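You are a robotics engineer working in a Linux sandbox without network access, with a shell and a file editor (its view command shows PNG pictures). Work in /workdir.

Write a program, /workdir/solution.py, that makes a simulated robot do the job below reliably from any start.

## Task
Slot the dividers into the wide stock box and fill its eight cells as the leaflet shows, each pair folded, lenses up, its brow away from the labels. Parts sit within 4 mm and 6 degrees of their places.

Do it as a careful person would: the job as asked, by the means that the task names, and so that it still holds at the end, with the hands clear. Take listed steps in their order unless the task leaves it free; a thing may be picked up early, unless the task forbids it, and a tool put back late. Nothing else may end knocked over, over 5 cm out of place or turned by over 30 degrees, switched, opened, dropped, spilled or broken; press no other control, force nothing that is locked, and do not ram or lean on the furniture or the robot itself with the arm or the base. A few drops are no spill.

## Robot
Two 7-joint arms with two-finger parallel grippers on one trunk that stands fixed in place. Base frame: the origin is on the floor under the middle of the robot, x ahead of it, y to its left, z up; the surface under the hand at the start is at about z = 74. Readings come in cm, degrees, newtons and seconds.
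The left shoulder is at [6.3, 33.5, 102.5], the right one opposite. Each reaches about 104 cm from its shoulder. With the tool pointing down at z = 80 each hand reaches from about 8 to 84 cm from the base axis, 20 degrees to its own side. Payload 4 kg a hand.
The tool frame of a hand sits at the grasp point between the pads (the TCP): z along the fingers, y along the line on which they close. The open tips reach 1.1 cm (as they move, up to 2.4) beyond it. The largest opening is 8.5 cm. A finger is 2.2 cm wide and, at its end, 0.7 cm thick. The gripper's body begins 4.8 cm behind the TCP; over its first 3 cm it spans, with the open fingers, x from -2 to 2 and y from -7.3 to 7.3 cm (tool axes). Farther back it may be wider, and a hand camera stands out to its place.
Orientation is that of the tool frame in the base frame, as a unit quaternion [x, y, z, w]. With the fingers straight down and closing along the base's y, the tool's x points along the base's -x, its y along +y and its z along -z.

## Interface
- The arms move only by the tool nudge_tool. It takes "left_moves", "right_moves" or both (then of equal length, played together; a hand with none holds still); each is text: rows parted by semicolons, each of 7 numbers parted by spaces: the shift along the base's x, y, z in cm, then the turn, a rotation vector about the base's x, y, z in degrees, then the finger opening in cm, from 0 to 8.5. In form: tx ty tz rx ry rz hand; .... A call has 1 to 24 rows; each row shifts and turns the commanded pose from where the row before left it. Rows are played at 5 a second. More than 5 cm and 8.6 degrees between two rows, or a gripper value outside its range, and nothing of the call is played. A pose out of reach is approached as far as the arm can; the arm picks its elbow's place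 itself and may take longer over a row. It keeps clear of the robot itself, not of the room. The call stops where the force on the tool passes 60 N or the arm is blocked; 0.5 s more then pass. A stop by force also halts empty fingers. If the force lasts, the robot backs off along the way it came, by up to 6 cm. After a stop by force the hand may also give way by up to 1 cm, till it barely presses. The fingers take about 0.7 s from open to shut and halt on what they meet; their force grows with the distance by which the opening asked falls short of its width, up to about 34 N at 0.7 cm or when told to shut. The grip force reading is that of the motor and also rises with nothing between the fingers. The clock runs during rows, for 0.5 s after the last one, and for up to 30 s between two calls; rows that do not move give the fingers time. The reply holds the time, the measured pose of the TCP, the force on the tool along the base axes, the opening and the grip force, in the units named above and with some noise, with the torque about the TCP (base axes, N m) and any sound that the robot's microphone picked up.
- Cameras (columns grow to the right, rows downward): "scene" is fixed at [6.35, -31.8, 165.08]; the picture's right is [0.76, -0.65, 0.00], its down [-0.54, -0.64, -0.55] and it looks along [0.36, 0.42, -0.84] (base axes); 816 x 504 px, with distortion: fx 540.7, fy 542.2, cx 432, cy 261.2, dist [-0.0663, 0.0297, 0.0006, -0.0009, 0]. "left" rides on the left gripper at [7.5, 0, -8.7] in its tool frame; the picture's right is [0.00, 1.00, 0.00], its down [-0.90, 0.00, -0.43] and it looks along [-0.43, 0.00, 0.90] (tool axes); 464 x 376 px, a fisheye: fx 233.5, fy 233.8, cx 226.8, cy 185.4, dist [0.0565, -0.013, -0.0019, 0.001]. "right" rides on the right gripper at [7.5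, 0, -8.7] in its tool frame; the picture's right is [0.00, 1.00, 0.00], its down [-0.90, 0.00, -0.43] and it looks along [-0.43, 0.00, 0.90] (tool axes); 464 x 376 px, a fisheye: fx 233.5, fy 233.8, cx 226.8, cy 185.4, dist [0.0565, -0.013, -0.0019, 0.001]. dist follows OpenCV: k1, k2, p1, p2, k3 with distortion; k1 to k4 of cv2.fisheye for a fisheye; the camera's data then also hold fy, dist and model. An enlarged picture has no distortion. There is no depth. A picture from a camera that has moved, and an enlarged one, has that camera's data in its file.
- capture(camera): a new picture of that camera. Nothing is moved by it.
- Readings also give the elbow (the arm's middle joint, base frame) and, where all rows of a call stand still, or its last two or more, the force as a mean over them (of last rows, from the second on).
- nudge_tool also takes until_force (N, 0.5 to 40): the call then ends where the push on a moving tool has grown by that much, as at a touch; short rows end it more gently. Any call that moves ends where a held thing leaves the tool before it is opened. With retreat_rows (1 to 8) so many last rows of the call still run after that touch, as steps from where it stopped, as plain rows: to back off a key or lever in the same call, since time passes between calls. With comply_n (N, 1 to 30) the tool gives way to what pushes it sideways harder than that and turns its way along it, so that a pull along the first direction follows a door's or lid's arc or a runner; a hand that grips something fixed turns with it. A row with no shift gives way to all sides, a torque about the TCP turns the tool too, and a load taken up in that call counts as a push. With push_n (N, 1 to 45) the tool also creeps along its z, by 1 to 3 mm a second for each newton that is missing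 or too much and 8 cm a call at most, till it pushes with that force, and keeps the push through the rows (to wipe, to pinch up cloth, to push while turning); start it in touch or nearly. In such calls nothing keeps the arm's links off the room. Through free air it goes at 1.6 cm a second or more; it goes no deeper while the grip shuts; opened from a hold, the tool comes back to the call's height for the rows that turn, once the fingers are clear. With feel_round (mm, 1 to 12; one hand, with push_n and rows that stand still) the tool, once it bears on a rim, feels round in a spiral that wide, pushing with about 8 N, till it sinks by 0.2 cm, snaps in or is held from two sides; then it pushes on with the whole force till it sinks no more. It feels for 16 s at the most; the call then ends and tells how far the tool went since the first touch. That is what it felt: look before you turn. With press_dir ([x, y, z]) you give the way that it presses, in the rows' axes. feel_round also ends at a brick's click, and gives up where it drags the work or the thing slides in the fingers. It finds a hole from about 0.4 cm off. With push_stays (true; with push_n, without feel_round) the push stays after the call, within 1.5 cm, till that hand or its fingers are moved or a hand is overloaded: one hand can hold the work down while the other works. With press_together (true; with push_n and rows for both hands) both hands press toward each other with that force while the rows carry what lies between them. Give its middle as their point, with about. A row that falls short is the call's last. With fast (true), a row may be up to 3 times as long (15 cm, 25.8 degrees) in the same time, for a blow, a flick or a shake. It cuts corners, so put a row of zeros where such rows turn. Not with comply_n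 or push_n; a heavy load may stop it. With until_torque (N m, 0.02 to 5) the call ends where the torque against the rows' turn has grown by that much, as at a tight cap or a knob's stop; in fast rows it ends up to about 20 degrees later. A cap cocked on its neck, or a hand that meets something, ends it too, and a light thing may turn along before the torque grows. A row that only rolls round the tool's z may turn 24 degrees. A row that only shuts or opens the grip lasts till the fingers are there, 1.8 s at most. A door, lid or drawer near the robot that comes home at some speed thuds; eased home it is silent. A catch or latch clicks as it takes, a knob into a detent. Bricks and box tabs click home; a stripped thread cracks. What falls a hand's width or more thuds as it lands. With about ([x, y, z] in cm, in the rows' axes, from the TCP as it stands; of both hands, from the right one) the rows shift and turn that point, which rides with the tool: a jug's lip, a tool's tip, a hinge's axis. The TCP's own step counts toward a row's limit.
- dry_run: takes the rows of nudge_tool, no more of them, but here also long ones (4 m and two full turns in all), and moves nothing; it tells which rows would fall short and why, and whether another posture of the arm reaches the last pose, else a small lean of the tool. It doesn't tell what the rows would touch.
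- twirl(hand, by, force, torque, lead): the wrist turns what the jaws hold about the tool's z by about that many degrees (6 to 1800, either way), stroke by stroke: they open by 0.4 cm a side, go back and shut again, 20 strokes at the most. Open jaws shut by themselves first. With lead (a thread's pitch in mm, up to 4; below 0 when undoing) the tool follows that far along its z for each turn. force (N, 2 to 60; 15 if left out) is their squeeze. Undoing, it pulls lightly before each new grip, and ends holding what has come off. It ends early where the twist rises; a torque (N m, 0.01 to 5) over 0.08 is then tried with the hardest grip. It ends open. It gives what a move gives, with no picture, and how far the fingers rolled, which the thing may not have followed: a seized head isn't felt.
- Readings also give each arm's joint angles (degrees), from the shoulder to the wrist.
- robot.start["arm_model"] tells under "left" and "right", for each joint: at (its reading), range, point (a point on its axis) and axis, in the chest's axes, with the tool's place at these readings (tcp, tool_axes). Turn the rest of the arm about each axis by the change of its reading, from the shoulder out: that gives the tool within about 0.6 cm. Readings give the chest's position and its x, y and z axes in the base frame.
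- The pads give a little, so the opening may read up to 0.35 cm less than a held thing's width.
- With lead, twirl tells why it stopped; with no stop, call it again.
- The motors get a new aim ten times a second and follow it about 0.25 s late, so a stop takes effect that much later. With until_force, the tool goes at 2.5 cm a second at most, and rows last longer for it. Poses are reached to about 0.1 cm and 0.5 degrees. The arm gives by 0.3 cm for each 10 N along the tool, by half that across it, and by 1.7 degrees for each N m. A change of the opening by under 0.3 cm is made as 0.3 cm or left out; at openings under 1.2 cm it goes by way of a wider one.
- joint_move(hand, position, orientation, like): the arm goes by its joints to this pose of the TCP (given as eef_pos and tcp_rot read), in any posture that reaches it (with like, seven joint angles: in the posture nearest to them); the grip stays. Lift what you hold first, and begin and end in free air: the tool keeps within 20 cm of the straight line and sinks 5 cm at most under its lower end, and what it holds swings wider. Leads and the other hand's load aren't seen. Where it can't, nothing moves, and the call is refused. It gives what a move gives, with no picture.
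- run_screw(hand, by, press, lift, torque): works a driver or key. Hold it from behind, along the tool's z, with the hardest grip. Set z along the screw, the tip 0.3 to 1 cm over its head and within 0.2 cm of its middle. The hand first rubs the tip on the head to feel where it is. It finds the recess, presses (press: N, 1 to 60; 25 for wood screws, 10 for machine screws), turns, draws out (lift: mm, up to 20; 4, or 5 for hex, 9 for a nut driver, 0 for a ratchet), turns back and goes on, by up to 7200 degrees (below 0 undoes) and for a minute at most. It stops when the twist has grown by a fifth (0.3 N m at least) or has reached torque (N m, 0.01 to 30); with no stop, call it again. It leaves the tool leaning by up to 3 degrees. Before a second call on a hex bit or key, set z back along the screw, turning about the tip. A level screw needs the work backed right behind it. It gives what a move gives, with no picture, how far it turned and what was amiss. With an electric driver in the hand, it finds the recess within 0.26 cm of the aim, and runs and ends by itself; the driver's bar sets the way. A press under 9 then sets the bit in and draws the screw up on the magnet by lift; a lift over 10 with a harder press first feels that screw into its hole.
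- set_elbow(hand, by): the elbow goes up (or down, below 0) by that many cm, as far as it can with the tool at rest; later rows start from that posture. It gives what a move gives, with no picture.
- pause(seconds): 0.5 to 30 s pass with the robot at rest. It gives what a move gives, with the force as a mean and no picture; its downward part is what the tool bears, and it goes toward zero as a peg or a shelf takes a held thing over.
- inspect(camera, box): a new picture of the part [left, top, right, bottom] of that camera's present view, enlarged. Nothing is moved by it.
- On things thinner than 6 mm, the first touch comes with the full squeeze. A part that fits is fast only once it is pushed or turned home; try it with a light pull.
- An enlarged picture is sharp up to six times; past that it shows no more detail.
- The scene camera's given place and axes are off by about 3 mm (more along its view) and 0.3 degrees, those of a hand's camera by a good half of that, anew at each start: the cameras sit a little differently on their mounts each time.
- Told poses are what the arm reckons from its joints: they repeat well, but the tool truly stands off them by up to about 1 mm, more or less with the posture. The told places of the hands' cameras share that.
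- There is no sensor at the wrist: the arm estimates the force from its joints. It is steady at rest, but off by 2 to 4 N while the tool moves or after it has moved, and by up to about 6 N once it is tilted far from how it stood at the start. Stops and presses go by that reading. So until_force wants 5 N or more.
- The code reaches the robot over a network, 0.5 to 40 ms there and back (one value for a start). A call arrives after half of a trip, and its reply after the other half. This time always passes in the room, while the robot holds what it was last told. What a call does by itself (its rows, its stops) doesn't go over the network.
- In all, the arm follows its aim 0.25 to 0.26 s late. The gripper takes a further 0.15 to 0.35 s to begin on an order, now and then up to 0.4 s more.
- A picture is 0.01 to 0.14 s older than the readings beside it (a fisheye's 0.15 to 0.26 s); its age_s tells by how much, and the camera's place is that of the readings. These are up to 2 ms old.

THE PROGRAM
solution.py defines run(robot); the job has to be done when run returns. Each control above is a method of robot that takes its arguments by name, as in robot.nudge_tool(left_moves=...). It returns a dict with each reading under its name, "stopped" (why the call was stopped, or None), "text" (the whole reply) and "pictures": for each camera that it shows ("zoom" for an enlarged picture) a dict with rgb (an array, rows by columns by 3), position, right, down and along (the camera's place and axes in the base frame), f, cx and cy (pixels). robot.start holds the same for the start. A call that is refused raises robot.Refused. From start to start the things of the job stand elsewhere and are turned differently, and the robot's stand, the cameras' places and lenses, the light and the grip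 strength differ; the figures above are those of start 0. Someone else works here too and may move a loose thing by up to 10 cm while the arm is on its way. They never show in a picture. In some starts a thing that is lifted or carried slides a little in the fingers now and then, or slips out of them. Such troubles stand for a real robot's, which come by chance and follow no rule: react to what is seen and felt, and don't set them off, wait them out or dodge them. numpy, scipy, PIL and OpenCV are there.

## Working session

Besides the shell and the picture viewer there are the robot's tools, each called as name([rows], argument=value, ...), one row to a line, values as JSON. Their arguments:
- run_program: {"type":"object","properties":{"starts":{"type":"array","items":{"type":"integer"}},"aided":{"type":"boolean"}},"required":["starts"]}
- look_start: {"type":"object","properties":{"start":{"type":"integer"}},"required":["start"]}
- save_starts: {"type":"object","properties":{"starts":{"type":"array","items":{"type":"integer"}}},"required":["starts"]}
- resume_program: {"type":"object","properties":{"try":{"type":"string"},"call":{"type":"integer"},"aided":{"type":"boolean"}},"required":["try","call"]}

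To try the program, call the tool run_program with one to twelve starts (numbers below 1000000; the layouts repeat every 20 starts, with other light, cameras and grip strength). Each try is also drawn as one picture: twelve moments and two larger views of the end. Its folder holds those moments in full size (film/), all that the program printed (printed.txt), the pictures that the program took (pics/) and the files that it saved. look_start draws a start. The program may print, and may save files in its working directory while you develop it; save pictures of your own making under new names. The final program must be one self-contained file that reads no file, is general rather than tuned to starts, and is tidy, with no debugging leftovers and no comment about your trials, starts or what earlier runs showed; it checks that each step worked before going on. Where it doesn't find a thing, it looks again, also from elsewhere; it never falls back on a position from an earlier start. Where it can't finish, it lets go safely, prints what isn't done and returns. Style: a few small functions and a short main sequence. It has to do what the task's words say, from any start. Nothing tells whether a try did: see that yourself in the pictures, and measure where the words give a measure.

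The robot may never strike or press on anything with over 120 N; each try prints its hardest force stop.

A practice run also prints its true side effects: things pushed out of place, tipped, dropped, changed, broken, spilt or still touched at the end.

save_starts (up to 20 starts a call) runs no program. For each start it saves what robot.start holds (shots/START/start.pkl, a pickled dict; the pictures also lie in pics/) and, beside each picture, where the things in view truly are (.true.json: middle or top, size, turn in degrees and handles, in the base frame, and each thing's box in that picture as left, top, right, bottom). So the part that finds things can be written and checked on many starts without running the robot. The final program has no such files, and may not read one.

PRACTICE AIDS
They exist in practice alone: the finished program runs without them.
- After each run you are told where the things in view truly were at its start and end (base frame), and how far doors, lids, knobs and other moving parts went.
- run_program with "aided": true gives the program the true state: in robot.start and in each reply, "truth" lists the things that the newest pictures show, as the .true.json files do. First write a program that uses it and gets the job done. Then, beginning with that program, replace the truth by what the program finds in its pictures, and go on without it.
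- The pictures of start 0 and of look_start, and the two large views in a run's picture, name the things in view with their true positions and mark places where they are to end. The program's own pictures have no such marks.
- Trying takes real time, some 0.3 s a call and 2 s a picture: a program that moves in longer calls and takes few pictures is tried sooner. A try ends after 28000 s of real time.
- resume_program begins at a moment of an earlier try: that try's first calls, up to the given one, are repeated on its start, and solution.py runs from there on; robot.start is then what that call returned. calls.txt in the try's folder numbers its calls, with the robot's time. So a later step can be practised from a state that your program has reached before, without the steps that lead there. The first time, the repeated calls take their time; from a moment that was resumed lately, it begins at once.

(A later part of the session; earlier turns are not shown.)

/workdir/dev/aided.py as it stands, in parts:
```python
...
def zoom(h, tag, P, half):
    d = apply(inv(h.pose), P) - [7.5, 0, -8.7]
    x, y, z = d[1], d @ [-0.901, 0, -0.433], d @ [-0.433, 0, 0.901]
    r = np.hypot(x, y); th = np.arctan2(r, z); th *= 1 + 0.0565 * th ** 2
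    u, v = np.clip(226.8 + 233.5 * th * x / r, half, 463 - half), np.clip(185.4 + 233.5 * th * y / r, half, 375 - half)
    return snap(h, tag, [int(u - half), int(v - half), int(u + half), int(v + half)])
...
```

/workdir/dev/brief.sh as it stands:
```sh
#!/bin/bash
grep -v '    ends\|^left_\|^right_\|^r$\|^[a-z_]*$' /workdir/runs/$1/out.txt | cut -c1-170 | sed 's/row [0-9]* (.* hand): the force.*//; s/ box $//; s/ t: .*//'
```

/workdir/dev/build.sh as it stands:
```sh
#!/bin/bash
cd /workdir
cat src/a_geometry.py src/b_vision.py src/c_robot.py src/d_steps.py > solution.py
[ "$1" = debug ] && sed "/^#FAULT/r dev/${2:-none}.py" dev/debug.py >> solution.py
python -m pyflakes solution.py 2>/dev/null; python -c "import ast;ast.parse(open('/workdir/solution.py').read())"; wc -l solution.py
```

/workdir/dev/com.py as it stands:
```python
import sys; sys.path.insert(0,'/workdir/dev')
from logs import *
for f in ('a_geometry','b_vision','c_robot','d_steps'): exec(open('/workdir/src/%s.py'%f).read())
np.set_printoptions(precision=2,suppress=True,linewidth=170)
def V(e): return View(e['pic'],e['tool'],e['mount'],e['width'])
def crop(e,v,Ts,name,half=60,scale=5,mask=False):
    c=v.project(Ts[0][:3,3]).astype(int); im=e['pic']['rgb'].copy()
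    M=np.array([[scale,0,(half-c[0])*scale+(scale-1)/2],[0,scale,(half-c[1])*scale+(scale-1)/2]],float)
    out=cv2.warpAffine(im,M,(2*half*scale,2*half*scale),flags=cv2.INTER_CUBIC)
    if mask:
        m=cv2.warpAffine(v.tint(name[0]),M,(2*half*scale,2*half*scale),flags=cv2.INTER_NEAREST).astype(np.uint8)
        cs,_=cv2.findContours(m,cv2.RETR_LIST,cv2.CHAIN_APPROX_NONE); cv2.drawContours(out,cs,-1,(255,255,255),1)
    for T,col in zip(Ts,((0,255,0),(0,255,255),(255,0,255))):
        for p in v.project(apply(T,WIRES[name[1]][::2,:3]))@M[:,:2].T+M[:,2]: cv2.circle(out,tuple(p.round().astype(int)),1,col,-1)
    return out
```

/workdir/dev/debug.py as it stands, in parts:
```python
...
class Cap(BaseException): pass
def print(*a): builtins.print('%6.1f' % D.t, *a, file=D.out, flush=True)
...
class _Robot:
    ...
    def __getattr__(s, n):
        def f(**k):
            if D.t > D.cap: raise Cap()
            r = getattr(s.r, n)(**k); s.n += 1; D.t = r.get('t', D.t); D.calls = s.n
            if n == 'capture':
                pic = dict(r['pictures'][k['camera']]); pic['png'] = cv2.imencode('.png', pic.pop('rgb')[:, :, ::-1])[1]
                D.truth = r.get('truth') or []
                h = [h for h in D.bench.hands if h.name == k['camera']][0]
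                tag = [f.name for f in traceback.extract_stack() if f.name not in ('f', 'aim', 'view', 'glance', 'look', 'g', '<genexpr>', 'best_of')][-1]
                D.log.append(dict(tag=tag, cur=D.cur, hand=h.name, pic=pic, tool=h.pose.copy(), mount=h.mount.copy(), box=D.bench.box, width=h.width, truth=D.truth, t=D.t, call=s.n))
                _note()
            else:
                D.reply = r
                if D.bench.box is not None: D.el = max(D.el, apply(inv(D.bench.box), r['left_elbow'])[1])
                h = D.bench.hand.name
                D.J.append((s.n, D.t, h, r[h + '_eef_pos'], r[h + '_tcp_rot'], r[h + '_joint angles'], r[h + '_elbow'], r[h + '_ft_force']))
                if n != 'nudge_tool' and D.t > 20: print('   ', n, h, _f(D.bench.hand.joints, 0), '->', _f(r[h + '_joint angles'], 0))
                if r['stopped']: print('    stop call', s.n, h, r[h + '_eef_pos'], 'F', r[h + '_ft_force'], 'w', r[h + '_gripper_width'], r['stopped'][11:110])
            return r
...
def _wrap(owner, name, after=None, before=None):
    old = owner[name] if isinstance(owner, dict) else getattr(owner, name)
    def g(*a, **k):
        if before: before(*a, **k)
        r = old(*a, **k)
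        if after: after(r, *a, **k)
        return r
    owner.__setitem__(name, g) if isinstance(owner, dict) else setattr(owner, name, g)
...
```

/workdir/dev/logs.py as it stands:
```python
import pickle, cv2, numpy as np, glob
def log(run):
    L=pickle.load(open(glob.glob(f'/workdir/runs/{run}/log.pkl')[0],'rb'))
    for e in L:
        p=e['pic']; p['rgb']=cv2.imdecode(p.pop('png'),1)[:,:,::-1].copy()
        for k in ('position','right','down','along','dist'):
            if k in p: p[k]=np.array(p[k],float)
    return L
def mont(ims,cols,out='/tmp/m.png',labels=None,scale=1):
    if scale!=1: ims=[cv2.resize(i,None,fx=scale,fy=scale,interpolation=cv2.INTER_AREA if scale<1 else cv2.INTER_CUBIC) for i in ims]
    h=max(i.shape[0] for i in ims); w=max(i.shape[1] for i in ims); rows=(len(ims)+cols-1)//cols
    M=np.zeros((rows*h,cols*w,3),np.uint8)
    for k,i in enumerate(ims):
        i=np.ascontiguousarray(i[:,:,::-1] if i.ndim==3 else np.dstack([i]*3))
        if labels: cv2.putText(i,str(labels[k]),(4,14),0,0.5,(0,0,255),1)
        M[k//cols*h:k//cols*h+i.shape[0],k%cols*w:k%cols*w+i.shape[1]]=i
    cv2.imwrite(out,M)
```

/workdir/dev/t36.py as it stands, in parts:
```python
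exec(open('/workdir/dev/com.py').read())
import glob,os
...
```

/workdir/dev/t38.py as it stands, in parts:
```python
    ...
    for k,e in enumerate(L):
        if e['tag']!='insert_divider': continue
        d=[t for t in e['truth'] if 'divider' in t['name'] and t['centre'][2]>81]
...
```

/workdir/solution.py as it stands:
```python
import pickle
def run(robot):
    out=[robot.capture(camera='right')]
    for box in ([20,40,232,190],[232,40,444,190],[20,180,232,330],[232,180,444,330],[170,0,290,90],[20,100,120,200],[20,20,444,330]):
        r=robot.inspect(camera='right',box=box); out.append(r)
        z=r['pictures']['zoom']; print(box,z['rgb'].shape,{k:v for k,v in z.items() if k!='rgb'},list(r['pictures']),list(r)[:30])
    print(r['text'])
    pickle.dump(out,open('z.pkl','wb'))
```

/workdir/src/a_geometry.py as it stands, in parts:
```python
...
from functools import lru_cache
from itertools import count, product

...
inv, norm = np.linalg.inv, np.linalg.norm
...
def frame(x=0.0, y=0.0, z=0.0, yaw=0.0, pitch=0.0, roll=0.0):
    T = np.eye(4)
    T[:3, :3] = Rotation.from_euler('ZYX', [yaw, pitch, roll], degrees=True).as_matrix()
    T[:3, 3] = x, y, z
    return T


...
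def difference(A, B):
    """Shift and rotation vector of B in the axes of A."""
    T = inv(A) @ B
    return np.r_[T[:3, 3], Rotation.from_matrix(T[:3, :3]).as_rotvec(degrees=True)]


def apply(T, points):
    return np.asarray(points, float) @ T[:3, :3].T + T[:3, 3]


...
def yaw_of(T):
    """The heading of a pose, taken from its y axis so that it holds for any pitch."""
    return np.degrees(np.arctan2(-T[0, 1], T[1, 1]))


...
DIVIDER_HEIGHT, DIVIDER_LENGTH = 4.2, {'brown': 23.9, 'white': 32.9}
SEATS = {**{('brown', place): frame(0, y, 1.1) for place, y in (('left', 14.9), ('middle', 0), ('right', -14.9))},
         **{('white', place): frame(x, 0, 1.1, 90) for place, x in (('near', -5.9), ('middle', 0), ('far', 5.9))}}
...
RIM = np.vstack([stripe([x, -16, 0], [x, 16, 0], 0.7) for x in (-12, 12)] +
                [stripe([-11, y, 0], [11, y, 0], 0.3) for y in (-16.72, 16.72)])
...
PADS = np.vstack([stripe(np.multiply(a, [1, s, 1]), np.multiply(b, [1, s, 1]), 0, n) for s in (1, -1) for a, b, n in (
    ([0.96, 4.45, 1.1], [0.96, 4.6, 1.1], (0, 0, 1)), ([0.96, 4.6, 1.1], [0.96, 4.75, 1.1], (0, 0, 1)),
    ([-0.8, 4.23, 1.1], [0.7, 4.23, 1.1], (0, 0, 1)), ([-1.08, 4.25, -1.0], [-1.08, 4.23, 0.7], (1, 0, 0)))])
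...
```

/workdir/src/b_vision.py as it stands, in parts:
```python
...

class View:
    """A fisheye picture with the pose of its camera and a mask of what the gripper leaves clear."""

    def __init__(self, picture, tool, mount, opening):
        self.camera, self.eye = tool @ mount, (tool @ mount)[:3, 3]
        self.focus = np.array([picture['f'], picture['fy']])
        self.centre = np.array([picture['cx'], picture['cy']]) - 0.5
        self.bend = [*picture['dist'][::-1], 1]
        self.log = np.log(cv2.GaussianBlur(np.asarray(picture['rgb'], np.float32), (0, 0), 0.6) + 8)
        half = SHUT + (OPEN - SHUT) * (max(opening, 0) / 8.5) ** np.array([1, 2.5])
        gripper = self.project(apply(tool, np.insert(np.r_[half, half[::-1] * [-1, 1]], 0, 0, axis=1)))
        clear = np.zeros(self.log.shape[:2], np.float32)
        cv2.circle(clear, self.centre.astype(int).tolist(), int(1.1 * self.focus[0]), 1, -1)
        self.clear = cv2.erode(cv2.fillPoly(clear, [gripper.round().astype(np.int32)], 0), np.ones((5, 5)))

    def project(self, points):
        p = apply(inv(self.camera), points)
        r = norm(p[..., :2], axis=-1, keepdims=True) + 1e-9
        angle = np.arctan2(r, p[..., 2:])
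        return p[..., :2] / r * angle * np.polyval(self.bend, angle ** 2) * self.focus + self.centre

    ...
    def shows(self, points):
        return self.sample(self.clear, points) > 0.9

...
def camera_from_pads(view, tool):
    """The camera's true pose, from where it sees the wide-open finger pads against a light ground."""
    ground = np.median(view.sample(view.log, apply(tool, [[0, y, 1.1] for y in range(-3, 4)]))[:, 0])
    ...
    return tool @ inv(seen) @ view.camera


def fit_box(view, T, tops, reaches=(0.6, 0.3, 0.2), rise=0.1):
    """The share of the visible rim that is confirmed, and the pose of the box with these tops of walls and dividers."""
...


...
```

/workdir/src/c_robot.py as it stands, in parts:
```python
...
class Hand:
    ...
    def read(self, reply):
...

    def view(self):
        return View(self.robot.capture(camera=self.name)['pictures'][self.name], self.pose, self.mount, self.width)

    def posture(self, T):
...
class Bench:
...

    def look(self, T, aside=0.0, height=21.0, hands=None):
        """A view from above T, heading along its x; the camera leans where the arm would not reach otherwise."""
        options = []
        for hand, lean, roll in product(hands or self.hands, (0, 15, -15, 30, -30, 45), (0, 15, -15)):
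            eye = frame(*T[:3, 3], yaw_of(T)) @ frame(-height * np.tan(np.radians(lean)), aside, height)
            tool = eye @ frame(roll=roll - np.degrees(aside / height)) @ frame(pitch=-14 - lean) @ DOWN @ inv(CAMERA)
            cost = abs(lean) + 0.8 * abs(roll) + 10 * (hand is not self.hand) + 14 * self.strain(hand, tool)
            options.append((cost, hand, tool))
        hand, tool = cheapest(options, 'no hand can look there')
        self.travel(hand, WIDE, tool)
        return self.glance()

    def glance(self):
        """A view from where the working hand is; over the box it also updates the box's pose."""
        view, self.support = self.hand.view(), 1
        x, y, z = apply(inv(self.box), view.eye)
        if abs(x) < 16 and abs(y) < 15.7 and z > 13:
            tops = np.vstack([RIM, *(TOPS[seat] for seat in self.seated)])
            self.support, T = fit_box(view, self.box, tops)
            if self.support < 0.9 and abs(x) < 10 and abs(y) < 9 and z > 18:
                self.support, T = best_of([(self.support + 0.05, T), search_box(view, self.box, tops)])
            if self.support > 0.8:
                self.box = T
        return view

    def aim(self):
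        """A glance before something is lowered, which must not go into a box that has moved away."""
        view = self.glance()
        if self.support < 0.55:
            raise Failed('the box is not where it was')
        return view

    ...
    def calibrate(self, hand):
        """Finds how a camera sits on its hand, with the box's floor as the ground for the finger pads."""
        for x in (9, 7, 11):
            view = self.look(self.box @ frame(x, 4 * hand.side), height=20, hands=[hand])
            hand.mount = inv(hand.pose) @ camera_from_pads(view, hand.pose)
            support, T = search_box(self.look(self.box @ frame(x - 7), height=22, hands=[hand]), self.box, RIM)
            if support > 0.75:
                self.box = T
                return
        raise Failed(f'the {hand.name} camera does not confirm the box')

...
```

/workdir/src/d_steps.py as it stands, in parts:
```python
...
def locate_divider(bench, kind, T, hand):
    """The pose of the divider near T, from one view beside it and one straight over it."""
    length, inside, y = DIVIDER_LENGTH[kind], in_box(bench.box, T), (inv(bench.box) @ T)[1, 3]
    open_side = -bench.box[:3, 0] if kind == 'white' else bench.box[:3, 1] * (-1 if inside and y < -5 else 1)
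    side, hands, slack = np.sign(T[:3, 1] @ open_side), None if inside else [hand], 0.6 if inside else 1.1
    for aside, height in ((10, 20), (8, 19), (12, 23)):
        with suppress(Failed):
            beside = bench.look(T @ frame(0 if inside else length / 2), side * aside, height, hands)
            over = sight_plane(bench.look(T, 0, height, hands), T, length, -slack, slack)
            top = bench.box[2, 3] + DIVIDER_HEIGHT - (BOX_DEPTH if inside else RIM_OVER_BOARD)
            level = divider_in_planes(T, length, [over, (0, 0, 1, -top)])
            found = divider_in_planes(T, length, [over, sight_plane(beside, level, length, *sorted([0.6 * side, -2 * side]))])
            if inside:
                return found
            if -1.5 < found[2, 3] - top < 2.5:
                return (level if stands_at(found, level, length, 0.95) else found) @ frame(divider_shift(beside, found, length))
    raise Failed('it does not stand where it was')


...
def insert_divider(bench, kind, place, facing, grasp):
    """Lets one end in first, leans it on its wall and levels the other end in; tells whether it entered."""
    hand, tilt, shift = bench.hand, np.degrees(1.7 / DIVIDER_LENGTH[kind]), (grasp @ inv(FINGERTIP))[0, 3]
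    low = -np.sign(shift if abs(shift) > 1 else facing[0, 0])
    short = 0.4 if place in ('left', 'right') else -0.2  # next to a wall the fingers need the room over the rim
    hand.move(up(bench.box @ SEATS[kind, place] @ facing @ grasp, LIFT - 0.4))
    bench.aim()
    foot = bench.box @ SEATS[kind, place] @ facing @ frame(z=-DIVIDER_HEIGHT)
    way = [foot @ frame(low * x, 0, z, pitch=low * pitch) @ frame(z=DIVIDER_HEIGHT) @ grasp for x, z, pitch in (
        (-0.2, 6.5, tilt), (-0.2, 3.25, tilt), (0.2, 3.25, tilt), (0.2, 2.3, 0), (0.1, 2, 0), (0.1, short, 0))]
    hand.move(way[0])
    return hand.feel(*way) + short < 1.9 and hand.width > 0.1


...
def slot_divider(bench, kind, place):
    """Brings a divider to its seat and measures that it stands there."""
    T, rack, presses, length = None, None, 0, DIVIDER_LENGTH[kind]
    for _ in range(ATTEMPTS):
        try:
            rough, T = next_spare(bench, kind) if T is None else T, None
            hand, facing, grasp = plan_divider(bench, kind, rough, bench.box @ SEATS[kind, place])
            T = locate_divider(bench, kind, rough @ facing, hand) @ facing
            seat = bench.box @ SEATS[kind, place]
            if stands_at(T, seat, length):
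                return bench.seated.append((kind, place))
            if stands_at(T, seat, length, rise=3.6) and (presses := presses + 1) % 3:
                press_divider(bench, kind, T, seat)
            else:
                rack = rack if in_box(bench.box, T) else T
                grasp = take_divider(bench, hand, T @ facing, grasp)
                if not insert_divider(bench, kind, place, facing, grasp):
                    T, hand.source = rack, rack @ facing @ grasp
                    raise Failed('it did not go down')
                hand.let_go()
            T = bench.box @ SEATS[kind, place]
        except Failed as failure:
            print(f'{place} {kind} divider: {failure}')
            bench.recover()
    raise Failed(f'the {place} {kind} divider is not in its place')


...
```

View /tmp/m.png

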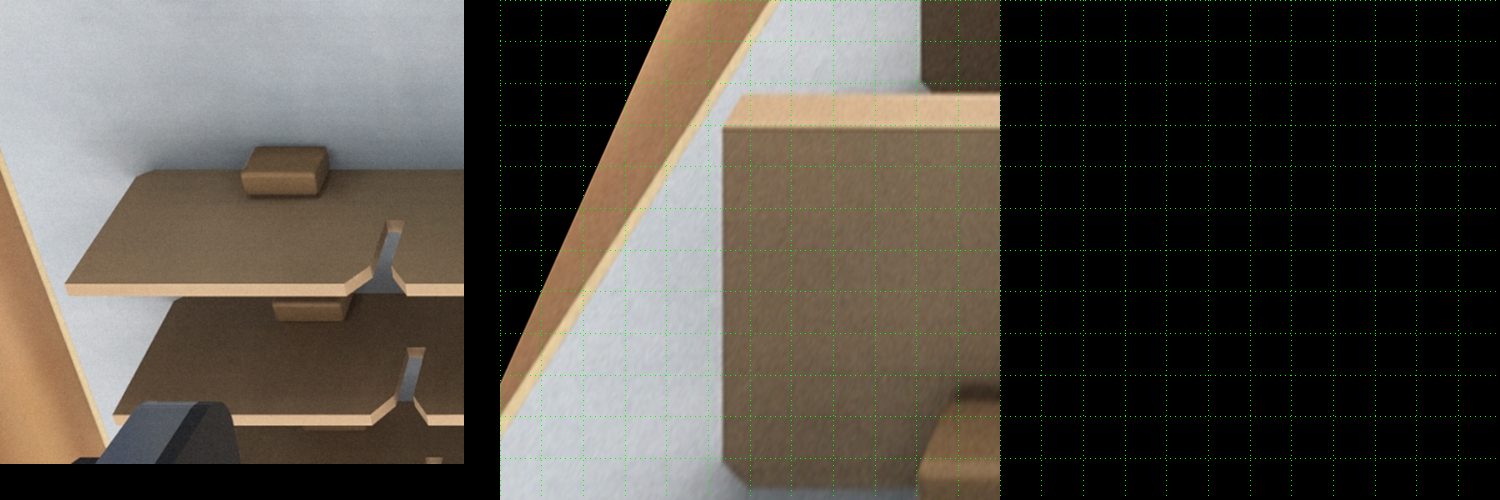

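```bash
cd /workdir; cp -r src dev/src_022; python - <<'E'
import re
def sub(f,a,b):
    s=open(f).read(); assert s.count(a)==1,(f,a,s.count(a)); open(f,'w').write(s.replace(a,b))
V='src/b_vision.py'; R='src/c_robot.py'; S='src/d_steps.py'
sub(V,'''class View:
    """A fisheye picture with the pose of its camera and a mask of what the gripper leaves clear."""

    def __init__(self, picture, tool, mount, opening):
        self.camera, self.eye = tool @ mount, (tool @ mount)[:3, 3]
        self.focus = np.array([picture['f'], picture['fy']])
        self.centre = np.array([picture['cx'], picture['cy']]) - 0.5
        self.bend = [*picture['dist'][::-1], 1]
        self.log = np.log(cv2.GaussianBlur(np.asarray(picture['rgb'], np.float32), (0, 0), 0.6) + 8)
''','''def log_colours(picture, blur):
    return np.log(cv2.GaussianBlur(np.asarray(picture['rgb'], np.float32), (0, 0), blur) + 8)


class View:
    """A fisheye picture with the pose of its camera and a mask of what the gripper leaves clear."""

    def __init__(self, picture, tool, mount, opening, scale):
        self.camera, self.eye, self.scale = tool @ mount, (tool @ mount)[:3, 3], scale
        self.focus = scale * np.array([picture['f'], picture['fy']])
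        self.centre = scale * np.array([picture['cx'], picture['cy']]) - 0.5
        self.bend = [*picture['dist'][::-1], 1]
        self.log = cv2.resize(log_colours(picture, 0.6), None, fx=scale, fy=scale)
''')
sub(V,'''np.int32)], 0), np.ones((5, 5)))
''','''np.int32)], 0), np.ones((5 * scale,) * 2))

    def parts(self, points):
        """The ninths of the picture that show these points: left, top, right and bottom in the camera's pixels."""
        size = np.array(self.clear.shape[::-1]) // (3 * self.scale)
        cells = np.minimum(self.project(points)[self.shows(points)] // (size * self.scale), 2).astype(int)
        return [np.r_[cell * size, (cell + 1) * size] for cell in np.unique(cells, axis=0)]

    def sharpen(self, part, zoom):
        """Takes the fine detail of that part from an enlargement, which has no distortion and its own exposure."""
        left, top, right, bottom = part * self.scale
        y, x = np.mgrid[top:bottom, left:right]
        rays = self.rays(np.c_[x.ravel(), y.ravel()]) @ self.camera[:3, :3]
        pixels = np.float32(rays[:, :2] / rays[:, 2:] * zoom['f'] + [zoom['cx'] - 0.5, zoom['cy'] - 0.5])
        fine = cv2.remap(log_colours(zoom, 0.8), pixels.reshape(*x.shape, 2), None, cv2.INTER_LINEAR,
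                         borderMode=cv2.BORDER_REPLICATE)
        self.log[y, x] = fine + cv2.blur(self.log[y, x] - fine, (61, 61))
''')
sub(R,'''    def view(self):
        return View(self.robot.capture(camera=self.name)['pictures'][self.name], self.pose, self.mount, self.width)
''','''    def view(self, sharp=None):
        """What the camera sees, with enlargements worked in round the points that have to be sharp."""
        picture = self.robot.capture(camera=self.name)['pictures'][self.name]
        view = View(picture, self.pose, self.mount, self.width, 1 if sharp is None else 3)
        for part in () if sharp is None else view.parts(sharp):
            view.sharpen(part, self.robot.inspect(camera=self.name, box=part.tolist())['pictures']['zoom'])
        return view
''')
sub(R,'def look(self, T, aside=0.0, height=21.0, hands=None):','def look(self, T, aside=0.0, height=21.0, hands=None, sharp=None):')
sub(R,'''        return self.glance()

    def glance(self):''','''        return self.glance(sharp)

    def glance(self, sharp=None):''')
sub(R,'view, self.support = self.hand.view(), 1','view, self.support = self.hand.view(sharp), 1')
sub(R,'''    def aim(self):''','''    def aim(self, sharp=None):''')
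sub(R,'view = self.glance()\n        if self.support < 0.55','view = self.glance(sharp)\n        if self.support < 0.55')
sub(R,'''            view = self.look(self.box @ frame(x, 4 * hand.side), height=20, hands=[hand])
            hand.mount = inv(hand.pose) @ camera_from_pads(view, hand.pose)
''','''            self.look(self.box @ frame(x, 4 * hand.side), height=20, hands=[hand])
            hand.mount = inv(hand.pose) @ camera_from_pads(hand.view(apply(hand.pose, PADS[:, :3])), hand.pose)
''')
sub(S,'''            beside = bench.look(T @ frame(0 if inside else length / 2), side * aside, height, hands)
''','''            beside = bench.look(T @ frame(0 if inside else length / 2), side * aside, height, hands, sharp)
''')
sub(S,'''    for aside, height in ((10, 20), (8, 19), (12, 23)):
''','''    sharp = apply(T, [(x * length, 0, z) for x in np.linspace(-0.55, 0.55, 12) for z in (1, -2)])
    for aside, height in ((10, 20), (8, 19), (12, 23)):
''')
sub(S,'''    bench.aim()
    foot = bench.box @ SEATS[kind, place] @ facing @ frame(z=-DIVIDER_HEIGHT)
    way = [foot @ frame(low * x, 0, z, pitch=low * pitch) @ frame(z=DIVIDER_HEIGHT) @ grasp for x, z, pitch in (
        (-0.2, 6.5, tilt), (-0.2, 3.25, tilt), (0.2, 3.25, tilt), (0.2, 2.3, 0), (0.1, 2, 0), (0.1, short, 0))]
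''','''    bench.aim(apply(bench.box, RIM[:, :3]))
    foot = bench.box @ SEATS[kind, place] @ facing @ frame(z=-DIVIDER_HEIGHT)
    entry = np.array([(-0.2, 4.2, tilt), (-0.15, 3.6, tilt), (0.25, 3.1, tilt), (0.25, 2.6, 0.4 * tilt), (0.25, 2.1, 0)])
    wiggled = zip(np.vstack([np.linspace(a, b, 8) for a, b in zip(entry, entry[1:])]), cycle((0, 0.22, 0, -0.22)))
    steps = [((-0.2, 6.5, tilt), 0), *wiggled, ((0.15, 1.9, 0), 0), ((0.15, short, 0), 0)]
    way = [foot @ frame(low * x, y, z, pitch=low * pitch) @ frame(z=DIVIDER_HEIGHT) @ grasp for (x, z, pitch), y in steps]
''')
sub(S,'''"""Lets one end in first, leans it on its wall and levels the other end in; tells whether it entered."""''','''"""Wiggles one end in first, leans it on its wall and wiggles the other end in; tells whether it entered."""''')
sub(S,'rise=3.6','rise=2.85')
sub('src/a_geometry.py','from itertools import count, product','from itertools import count, cycle, product')
D='dev/debug.py'
sub(D,'''            else:
                D.reply = r''','''            elif n == 'inspect':
                pic = dict(r['pictures']['zoom']); pic['png'] = cv2.imencode('.png', pic.pop('rgb')[:, :, ::-1])[1]
                D.log[-1].setdefault('zooms', []).append((k['box'], pic))
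            else:
                D.reply = r''')
sub('dev/com.py',"def V(e): return View(e['pic'],e['tool'],e['mount'],e['width'])","""def V(e,sharp=True,mount=None):
    z=e.get('zooms',[]) if sharp else []
    v=View(e['pic'],e['tool'],e['mount'] if mount is None else mount,e['width'],3 if z else 1)
    for b,p in z: v.sharpen(np.array(b),{**p,'rgb':cv2.imdecode(p['png'],1)[:,:,::-1]})
    return v""")
E
cat > dev/fault_stop.py <<'E'
def _stop(*a): raise Cap()
_wrap(_G, 'fill_cell', before=_stop)
E
dev/build.sh debug fault_stop
```

```text
1201 solution.py
```

run_program(starts=[94,80], aided=true)

```text
start 94: the program ran to its end; ended at 268 s after 225 calls; force stops 0; side effects: none; picture: runs/025_start94/film.png
truly, at the start (base frame, cm): brown divider middle [38.0, -34.7, 77.0], turned 0.0 degrees; white divider middle [50.1, 3.7, 77.0], turned -90.0 degrees; brown divider middle [38.0, -38.2, 77.0], turned 0.0 degrees; white divider middle [53.2, 3.7, 77.0], turned -90.0 degrees; brown divider middle [38.0, -41.7, 77.0], turned 0.0 degrees; white divider middle [56.3, 3.7, 77.0], turned -90.0 degrees; red sunglasses middle [52.3, -23.1, 76.2], turned -94.0 degrees; yellow sunglasses middle [27.4, 30.5, 76.2], turned -94.0 degrees; green sunglasses middle [35.7, -23.1, 76.2], turned -96.0 degrees; blue sunglasses middle [44.0, 30.5, 76.2], turned -96.0 degrees; red reading glasses middle [52.4, 30.5, 76.2], turned -85.0 degrees; yellow reading glasses middle [44.1, -23.1, 76.2], turned -88.0 degrees; green reading glasses middle [35.8, 30.5, 76.2], turned -88.0 degrees; blue reading glasses middle [27.5, -23.1, 76.2], turned -85.0 degrees; right temple arm middle [44.6, -22.5, 75.7], turned to 87.6 degrees (shut 88.0, open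 0.0); left temple arm middle [53.1, -23.6, 75.1], turned to 85.0 degrees (shut 85.0, open 0.0)
truly, at the end (base frame, cm): brown divider middle [34.9, 18.3, 77.4], turned 0.0 degrees; white divider middle [29.0, 3.4, 77.4], turned -90.0 degrees; brown divider middle [34.8, 3.4, 77.4], turned 0.0 degrees; white divider middle [34.9, 3.4, 77.4], turned -90.0 degrees; brown divider middle [34.9, -11.5, 77.4], turned 0.0 degrees; white divider middle [40.7, 3.4, 77.4], turned -90.0 degrees; red sunglasses middle [52.3, -23.1, 76.2], turned -94.0 degrees; yellow sunglasses middle [27.4, 30.5, 76.2], turned -94.0 degrees; green sunglasses middle [35.7, -23.1, 76.2], turned -96.0 degrees; blue sunglasses middle [44.0, 30.5, 76.2], turned -96.0 degrees; red reading glasses middle [52.4, 30.5, 76.2], turned -85.0 degrees; yellow reading glasses middle [44.1, -23.1, 76.2], turned -88.0 degrees; green reading glasses middle [35.8, 30.5, 76.2], turned -88.0 degrees; blue reading glasses middle [27.5, -23.1, 76.2], turned -85.0 degrees; wide stock box middle [34.9, 3.4, 76.6], turned -90.0 degrees; stock box board middle [40.0, -1.5, 75.0], turned -90.0 degrees
truly, parts that move: right temple arm turns from 88 (shut) to 0 (open) degrees: 87.6 at the start, 87.6 to 87.6 on the way, 87.6 at the end; left temple arm turns from 85 (shut) to 0 (open) degrees: 85 at the start, 85 to 85 on the way, 85 at the end; right temple arm turns from 88 (shut) to 0 (open) degrees: 87.6 at the start, 87.6 to 87.6 on the way, 87.6 at the end; right temple arm turns from 88 (shut) to 0 (open) degrees: 87.6 at the start, 87.6 to 87.6 on the way, 87.6 at the end; right temple arm turns from 88 (shut) to 0 (open) degrees: 87.6 at the start, 87.6 to 87.6 on the way, 87.6 at the end; right temple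 arm turns from 88 (shut) to 0 (open) degrees: 87.6 at the start, 87.6 to 87.6 on the way, 87.6 at the end; right temple arm turns from 88 (shut) to 0 (open) degrees: 87.6 at the start, 87.6 to 87.6 on the way, 87.6 at the end; left temple arm turns from 85 (shut) to 0 (open) degrees: 85 at the start, 85 to 85 on the way, 85 at the end

start 80: the program ran to its end; ended at 284 s after 220 calls; force stops 0; side effects: none; picture: runs/025_start80/film.png
truly, at the start (base frame, cm): brown divider middle [48.0, -24.7, 77.0], turned 0.0 degrees; white divider middle [60.1, 13.7, 77.0], turned -90.0 degrees; brown divider middle [48.0, -28.2, 77.0], turned 0.0 degrees; white divider middle [63.2, 13.7, 77.0], turned -90.0 degrees; brown divider middle [48.0, -31.7, 77.0], turned 0.0 degrees; white divider middle [66.3, 13.7, 77.0], turned -90.0 degrees; red sunglasses middle [62.3, -13.1, 76.2], turned -94.0 degrees; yellow sunglasses middle [37.4, 40.5, 76.2], turned -94.0 degrees; green sunglasses middle [45.7, -13.1, 76.2], turned -96.0 degrees; blue sunglasses middle [54.0, 40.5, 76.2], turned -96.0 degrees; red reading glasses middle [62.4, 40.5, 76.2], turned -85.0 degrees; yellow reading glasses middle [54.1, -13.1, 76.2], turned -88.0 degrees; green reading glasses middle [45.8, 40.5, 76.2], turned -88.0 degrees; blue reading glasses middle [37.5, -13.1, 76.2], turned -85.0 degrees; right temple arm middle [46.3, 41.1, 75.7], turned to 87.6 degrees (shut 88.0, open 0.0); right temple arm middle [62.8, 41.1, 75.7], turned to 87.6 degrees (shut 88.0, open 0.0)
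truly, at the end (base frame, cm): brown divider middle [44.9, 28.7, 77.4], turned 0.0 degrees; white divider middle [39.0, 13.8, 77.4], turned -90.0 degrees; brown divider middle [44.8, 13.8, 77.4], turned 0.0 degrees; white divider middle [44.9, 13.7, 77.4], turned -90.0 degrees; brown divider middle [44.7, -1.1, 77.4], turned 0.0 degrees; white divider middle [66.2, 13.7, 77.0], turned -90.0 degrees; red sunglasses middle [62.3, -13.1, 76.2], turned -94.0 degrees; yellow sunglasses middle [37.4, 40.5, 76.2], turned -94.0 degrees; green sunglasses middle [45.7, -13.1, 76.2], turned -96.0 degrees; blue sunglasses middle [54.0, 40.5, 76.2], turned -96.0 degrees; red reading glasses middle [62.4, 40.5, 76.2], turned -85.0 degrees; yellow reading glasses middle [54.1, -13.1, 76.2], turned -88.0 degrees; green reading glasses middle [45.8, 40.5, 76.2], turned -88.0 degrees; blue reading glasses middle [37.5, -13.1, 76.2], turned -85.0 degrees; left temple arm middle [38.0, -13.5, 75.1], turned to 85.0 degrees (shut 85.0, open 0.0); right temple arm middle [37.9, -12.5, 75.7], turned to 87.6 degrees (shut 88.0, open 0.0)
truly, parts that move: right temple arm turns from 88 (shut) to 0 (open) degrees: 87.6 at the start, 87.6 to 87.6 on the way, 87.6 at the end; right temple arm turns from 88 (shut) to 0 (open) degrees: 87.6 at the start, 87.6 to 87.6 on the way, 87.6 at the end; right temple arm turns from 88 (shut) to 0 (open) degrees: 87.6 at the start, 87.6 to 87.6 on the way, 87.6 at the end; right temple arm turns from 88 (shut) to 0 (open) degrees: 87.6 at the start, 87.6 to 87.6 on the way, 87.6 at the end; left temple arm turns from 85 (shut) to 0 (open) degrees: 85 at the start, 85 to 85 on the way, 85 at the end; right temple arm turns from 88 (shut) to 0 (open)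 degrees: 87.6 at the start, 87.6 to 87.6 on the way, 87.6 at the end; left temple arm turns from 85 (shut) to 0 (open) degrees: 85 at the start, 85 to 85 on the way, 85 at the end; left temple arm turns from 85 (shut) to 0 (open) degrees: 85 at the start, 85 to 85 on the way, 85 at the end
```

```bash
cd /workdir; for s in 94 80; do echo "### $s"; dev/brief.sh 025_start$s | grep -v 'plan' | cut -c1-160; done
```

```text
### 94
  24.4 box [35.50 3.72 77.98] 0.0 
  28.1 calibrated [35.63 3.79 78.25] 0.0 [0.13 0.09 -0.15 0.03]
  36.9 calibrated [35.51 3.81 78.30] 0.0 [0.01 0.11 -0.10 0.05]
  58.4 survey 10
  58.4 == brown divider left call 41
  66.0   divider at [2.68 -38.47 0.70] yaw -0.1 pitch -0.0 from rough [-0.32 0.03 0.00] err [-0.06 0.02 0.13] true top 79.1 tilt 0
  93.5   divider at [0.10 14.92 0.87] yaw 0.1 pitch 0.6 from rough [0.00 0.10 -0.20] err [-0.26 0.07 0.26] true top 79.5 tilt 0
  93.5 == brown divider middle call 70
  99.4   divider at [2.96 -41.99 0.70] yaw 0.3 pitch -0.0 from rough [-2.31 0.05 0.10] err [-0.07 -0.00 0.03] true top 79.1 tilt 0
 120.2     stop call 92 right [34.99, 3.88, 79.83] F [-0.3, -0.7, -0.8] w 0.26 
 120.2     feel left 0.21 w 0.26
 127.0   divider at [0.16 -0.16 1.15] yaw 0.0 pitch 0.0 from rough [0.00 -0.01 -0.00] err [-0.24 0.06 0.06] true top 79.5 tilt 0 box [0.08 0.10 -0.11 0.03]
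 127.0 == brown divider right call 101
 132.6   divider at [2.86 -45.72 0.69] yaw -0.0 pitch 0.0 from rough [-0.62 0.32 0.02] err [-0.06 0.02 0.11] true top 79.1 tilt 0
 164.7   divider at [0.23 -14.90 1.00] yaw -0.1 pitch 0.0 from rough [-0.00 0.03 -0.06] err [-0.25 -0.07 0.11] true top 79.5 tilt 0
 164.7 == white divider near call 131
 173.8   divider at [15.24 -0.18 0.70] yaw -90.1 pitch 0.0 from rough [-0.69 0.24 -0.04] err [-0.00 -0.03 0.04] true top 79.1 tilt 0 box [0.08 0.06 -0.04 0.05]
 175.9     set_elbow left [-11 44 -55 95 30 51 39] -> [6 34 -23 96 0 46 65]
 196.1     stop call 153 left [29.03, 6.14, 79.85] F [0.1, -0.7, 0.8] w 0.26 
 196.1     feel left 0.21 w 0.26
 204.2   divider at [-5.92 0.18 1.15] yaw -90.2 pitch 0.3 from rough [-0.00 0.07 0.02] err [0.26 -0.04 0.03] true top 79.5 tilt 0 box [0.06 0.06 -0.08 -0.11]
 204.2 == white divider middle call 162
 208.6   divider at [18.27 0.04 0.70] yaw -89.7 pitch -0.0 from rough [-1.06 -0.15 -0.08] err [-0.03 -0.03 0.08] true top 79.1 tilt 0 box [0.06 0.06 -0.08 -0.11
 228.7     stop call 184 left [34.95, 6.22, 79.75] F [-0.1, -0.4, -0.8] w 0.26 
 228.7     feel left 0.17 w 0.26
 236.8   divider at [0.01 0.16 1.25] yaw -90.1 pitch 0.3 from rough [-0.00 -0.03 0.11] err [0.14 -0.02 -0.06] true top 79.5 tilt 0 box [0.01 -0.02 -0.09 -0.07]
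 236.8 == white divider far call 193
 241.0   divider at [21.44 0.17 0.69] yaw -89.9 pitch -0.0 from rough [-0.01 -0.14 -0.09] err [-0.08 -0.05 0.09] true top 79.1 tilt 0
 268.2   divider at [5.88 0.07 1.17] yaw -90.1 pitch 0.0 from rough [-0.00 -0.01 0.08] err [0.08 -0.07 -0.02] true top 79.5 tilt 0 box [-0.01 0.01 -0.05 0.03]
 268.2 TIME CAP
 268.2 real 559 cpu 17 calls 225 pics 48 elbow 35
### 80
  20.9     joint_move right [21 7 -8 102 8 61 -31] -> [21 7 -8 102 8 61 -31]
  26.6 box [45.76 13.74 78.28] 0.3 [0.26 0.04 -0.12 0.33]
  30.5 calibrated [45.60 13.86 78.24] 0.0 [0.10 0.16 -0.16 0.02]
  38.8 calibrated [45.72 13.72 78.38] 0.4 [0.22 0.02 -0.02 0.41]
  62.4 survey 10
  62.4 == brown divider left call 41
  69.4   divider at [2.39 -38.45 0.70] yaw -0.2 pitch -0.0 from rough [-2.61 -0.15 -0.00] err [-0.15 0.03 0.02] true top 79.1 tilt 0
 102.2   divider at [0.11 14.89 1.08] yaw -0.4 pitch 0.6 from rough [-0.00 0.41 0.15] err [-0.29 -0.04 -0.03] true top 79.5 tilt 0
 102.2 == brown divider middle call 71
 108.3   divider at [2.27 -42.32 0.70] yaw -0.3 pitch 0.0 from rough [-1.27 -0.07 0.07] err [-0.20 -0.05 -0.05] true top 79.1 tilt 0
 129.9     feel left 0.30 w 0.28
 143.1   divider at [0.27 0.00 1.02] yaw -0.2 pitch 0.1 from rough [-0.00 -0.02 0.00] err [-0.39 0.07 0.09] true top 79.5 tilt 0 box [0.22 -0.07 -0.01 0.32]
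 143.1 == brown divider right call 104
 150.6   divider at [2.71 -45.80 0.69] yaw -0.3 pitch 0.0 from rough [-2.59 0.02 0.00] err [-0.19 -0.04 0.01] true top 79.1 tilt 0
 178.6     set_elbow left [2 26 52 103 -23 63 58] -> [-13 21 28 103 -12 59 46]
 184.9   divider at [0.23 -14.91 1.05] yaw 0.1 pitch 0.5 from rough [0.00 0.00 0.05] err [-0.34 0.07 0.03] true top 79.5 tilt 0
 184.9 == white divider near call 135
 194.0   divider at [15.24 -0.57 0.70] yaw -89.6 pitch 0.0 from rough [-0.13 0.19 -0.04] err [-0.06 -0.13 0.02] true top 79.1 tilt 0
 195.9     set_elbow left [-14 46 -39 79 16 59 68] -> [2 41 -9 80 -9 58 86]
 224.3   divider at [-5.95 0.18 0.77] yaw -90.1 pitch 0.1 from rough [0.00 -0.04 -0.41] err [0.07 -0.15 0.33] true top 79.5 tilt 0 box [0.20 -0.02 0.01 -0.07]
 224.3 == white divider middle call 165
 228.8   divider at [18.36 -0.32 0.69] yaw -89.8 pitch 0.0 from rough [-0.03 -0.28 -0.01] err [-0.06 -0.16 -0.01] true top 79.1 tilt 0
 256.4   divider at [0.02 0.27 0.79] yaw -90.0 pitch 0.2 from rough [0.00 0.06 -0.30] err [0.27 -0.14 0.27] true top 79.5 tilt 0 box [0.12 -0.10 0.04 0.08]
 256.4 == white divider far call 195
 260.7   divider at [21.44 -0.10 0.68] yaw -90.0 pitch 0.1 from rough [0.07 -0.29 0.02] err [-0.06 -0.15 -0.04] true top 79.1 tilt 0
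 269.3 The box is not finished: -125 is not a number from 0 to 376.
 276.6     stop call 216 left [66.4, 16.5, 79.91] F [1.8, 0.1, 1.7] w 0.28 
 276.6     feel left 0.41 w 0.28
 283.8 real 564 cpu 16 calls 219 pics 46 elbow 28
```

```bash
cd /workdir; python - <<'E'
def sub(f,a,b):
    s=open(f).read(); assert s.count(a)==1,(f,a,s.count(a)); open(f,'w').write(s.replace(a,b))
sub('src/b_vision.py','cells = np.minimum(self.project(points)[self.shows(points)] // (size * self.scale), 2).astype(int)','cells = np.clip(self.project(points)[self.shows(points)] // (size * self.scale), 0, 2).astype(int)')
E
cat > /tmp/a.py <<'E'
exec(open('/workdir/dev/com.py').read())
ims=[]
for run in ('025_start94','025_start80'):
  L=log(run); seated=[]
  for i,e in enumerate(L):
    tb=[t for t in e['truth'] if t['name']=='wide stock box']
    if e['tag']=='calibrate' and 'zooms' in e:
        for sharp in (False,True):
            v=V(e,sharp); m=inv(e['tool'])@camera_from_pads(v,e['tool'])
            print(run,i,e['hand'],sharp,len(e['zooms']),'fix (tool axes)',difference(np.eye(4),e['mount']@inv(m)))
        v=V(e,True,m); im=np.clip(np.exp(v.log)-8,0,255).astype(np.uint8)
        for p in v.project(apply(e['tool'],PADS[:,:3])): cv2.circle(im,tuple(p.round().astype(int)),2,(0,255,0),-1)
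        ims.append(im[560:900,330:1040])
    if e['tag']=='insert_divider':
        seated=list(SEATS)[:list(SEATS).index(tuple(e['cur'].split(' divider ')))]
        tops=np.vstack([RIM,*(TOPS[s] for s in seated)])
        for sharp in (False,True):
            s,T=fit_box(V(e,sharp),e['box'],tops)
            print('   ',i,e['cur'],e['hand'],sharp,len(e.get('zooms',[])),'%.2f'%s,T[:3,3],'%.2f'%yaw_of(T),tb and tb[0]['centre'])
mont(ims,2)
E
python /tmp/a.py
```

```text
025_start94 3 right False 1 fix (tool axes) [-0.23 -0.05 -0.01 -0.03 -0.01  0.04]
025_start94 3 right True 1 fix (tool axes) [-0.23 -0.04 -0.   -0.03 -0.01  0.04]
025_start94 6 left False 1 fix (tool axes) [-0.   -0.02  0.21 -0.01 -0.01  0.02]
025_start94 6 left True 1 fix (tool axes) [-0.01 -0.02  0.22 -0.01 -0.01  0.03]
    20 brown divider left right False 5 0.95 [35.54  3.7  78.42] 0.02 []
    20 brown divider left right True 5 0.97 [35.53  3.73 78.34] -0.11 []
    25 brown divider middle right False 7 0.95 [35.37  4.07 78.37] -0.16 [35.3, 3.9, 76.6]
    25 brown divider middle right True 7 0.95 [35.34  3.85 78.34] -0.12 [35.3, 3.9, 76.6]
    30 brown divider right right False 5 0.93 [35.13  3.85 78.36] 0.10 []
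    30 brown divider right right True 5 0.93 [35.14  3.84 78.35] 0.04 []
    35 white divider near left False 5 0.94 [34.84  3.87 78.32] -0.01 [34.8, 3.8, 76.6]
    35 white divider near left True 5 0.96 [34.87  3.85 78.35] -0.09 [34.8, 3.8, 76.6]
    40 white divider middle left False 6 0.94 [34.92  3.64 78.28] -0.04 [34.9, 3.6, 76.6]
    40 white divider middle left True 6 0.96 [34.94  3.64 78.35] -0.06 [34.9, 3.6, 76.6]
    45 white divider far left False 7 0.98 [34.86  3.47 78.33] -0.14 [34.9, 3.5, 76.6]
    45 white divider far left True 7 0.98 [34.88  3.49 78.34] -0.10 [34.9, 3.5, 76.6]
025_start80 3 right False 1 fix (tool axes) [ 0.02 -0.16 -0.19  0.01 -0.   -0.01]
025_start80 3 right True 1 fix (tool axes) [ 0.02 -0.16 -0.18  0.   -0.   -0.01]
025_start80 6 left False 1 fix (tool axes) [ 0.09 -0.13 -0.02  0.02 -0.   -0.02]
025_start80 6 left True 1 fix (tool axes) [ 0.09 -0.13 -0.01  0.02 -0.   -0.01]
    20 brown divider left right False 5 0.93 [45.66 13.71 78.32] -0.05 []
    20 brown divider left right True 5 0.93 [45.64 13.73 78.28] -0.17 []
    25 brown divider middle right False 7 0.95 [45.53 14.23 78.27] 0.02 [45.4, 14.1, 76.6]
    25 brown divider middle right True 7 0.96 [45.49 14.16 78.31] -0.01 [45.4, 14.1, 76.6]
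    30 brown divider right right False 4 0.93 [45.2  14.07 78.24] -0.05 []
    30 brown divider right right True 4 0.93 [45.19 14.13 78.31] -0.18 []
    35 white divider near left False 5 0.98 [45.02 14.16 78.4 ] -0.14 [44.8, 14.2, 76.6]
    35 white divider near left True 5 0.98 [44.99 14.17 78.48] -0.04 [44.8, 14.2, 76.6]
    40 white divider middle left False 6 0.96 [44.94 13.97 78.43] -0.09 [44.8, 14.0, 76.6]
    40 white divider middle left True 6 0.94 [44.98 13.97 78.43] -0.09 [44.8, 14.0, 76.6]
    45 white divider far left False 5 0.95 [45.01 13.69 78.4 ] -0.02 [44.9, 13.8, 76.6]
    45 white divider far left True 5 0.95 [45.02 13.69 78.43] -0.02 [44.9, 13.8, 76.6]
```

View /tmp/m.png

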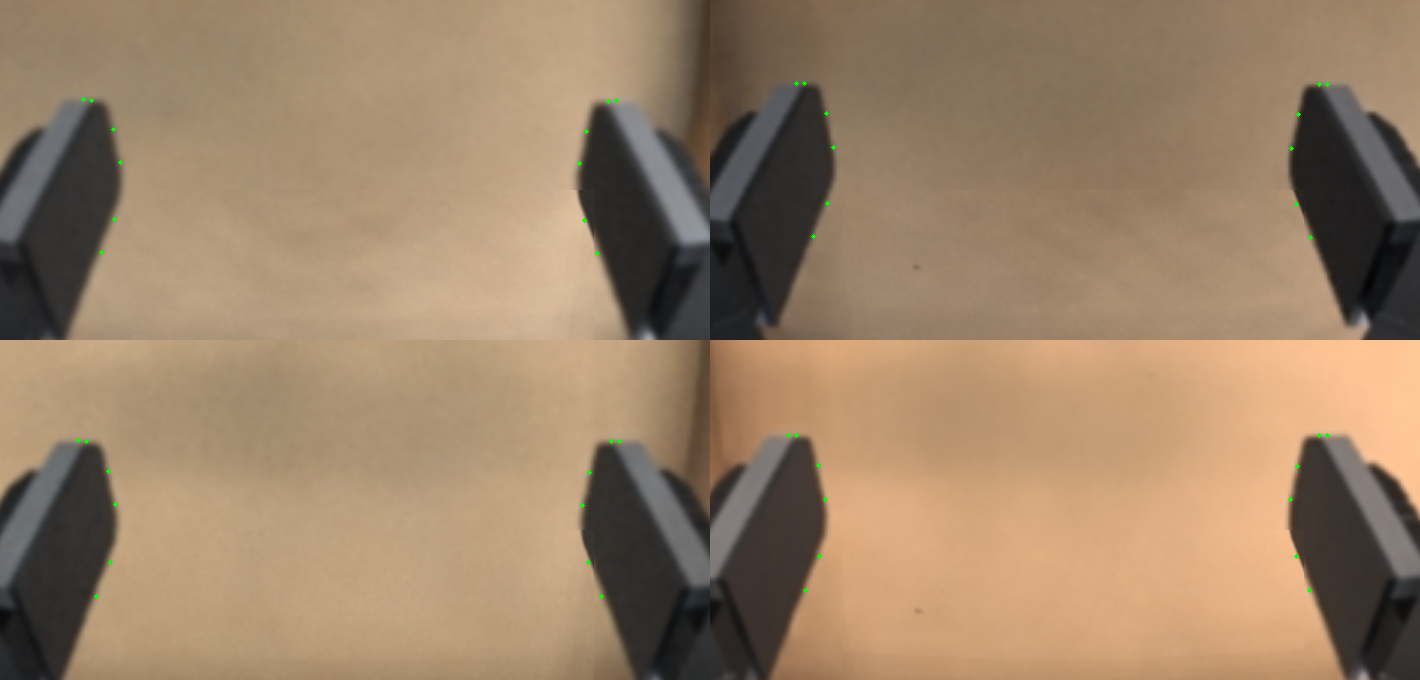

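```bash
cd /workdir; python - <<'E'
def sub(f,a,b):
    s=open(f).read(); assert s.count(a)==1,(f,a,s.count(a)); open(f,'w').write(s.replace(a,b))
sub('src/c_robot.py','''            self.look(self.box @ frame(x, 4 * hand.side), height=20, hands=[hand])
            hand.mount = inv(hand.pose) @ camera_from_pads(hand.view(apply(hand.pose, PADS[:, :3])), hand.pose)
''','''            view = self.look(self.box @ frame(x, 4 * hand.side), height=20, hands=[hand])
            hand.mount = inv(hand.pose) @ camera_from_pads(view, hand.pose)
''')
E
cat > dev/fault_aim.py <<'E'
D.hit = set(); D.rng = np.random.default_rng()
def _spoil(r, b, *a):
    if 'divider' in D.cur and D.cur not in D.hit:
        D.hit.add(D.cur)
        e = D.rng.choice([-1, 1], 3) * [0.2, 0.27, 0.5]
        b.box = b.box @ frame(e[0], e[1], 0, e[2]); print('  SPOIL', e)
_wrap(Bench, 'aim', _spoil)
def _stop(b, k, p):
    if k == 'white': raise Cap()
_wrap(_G, 'slot_divider', before=_stop)
E
dev/build.sh debug fault_aim
```

```text
1209 solution.py
```

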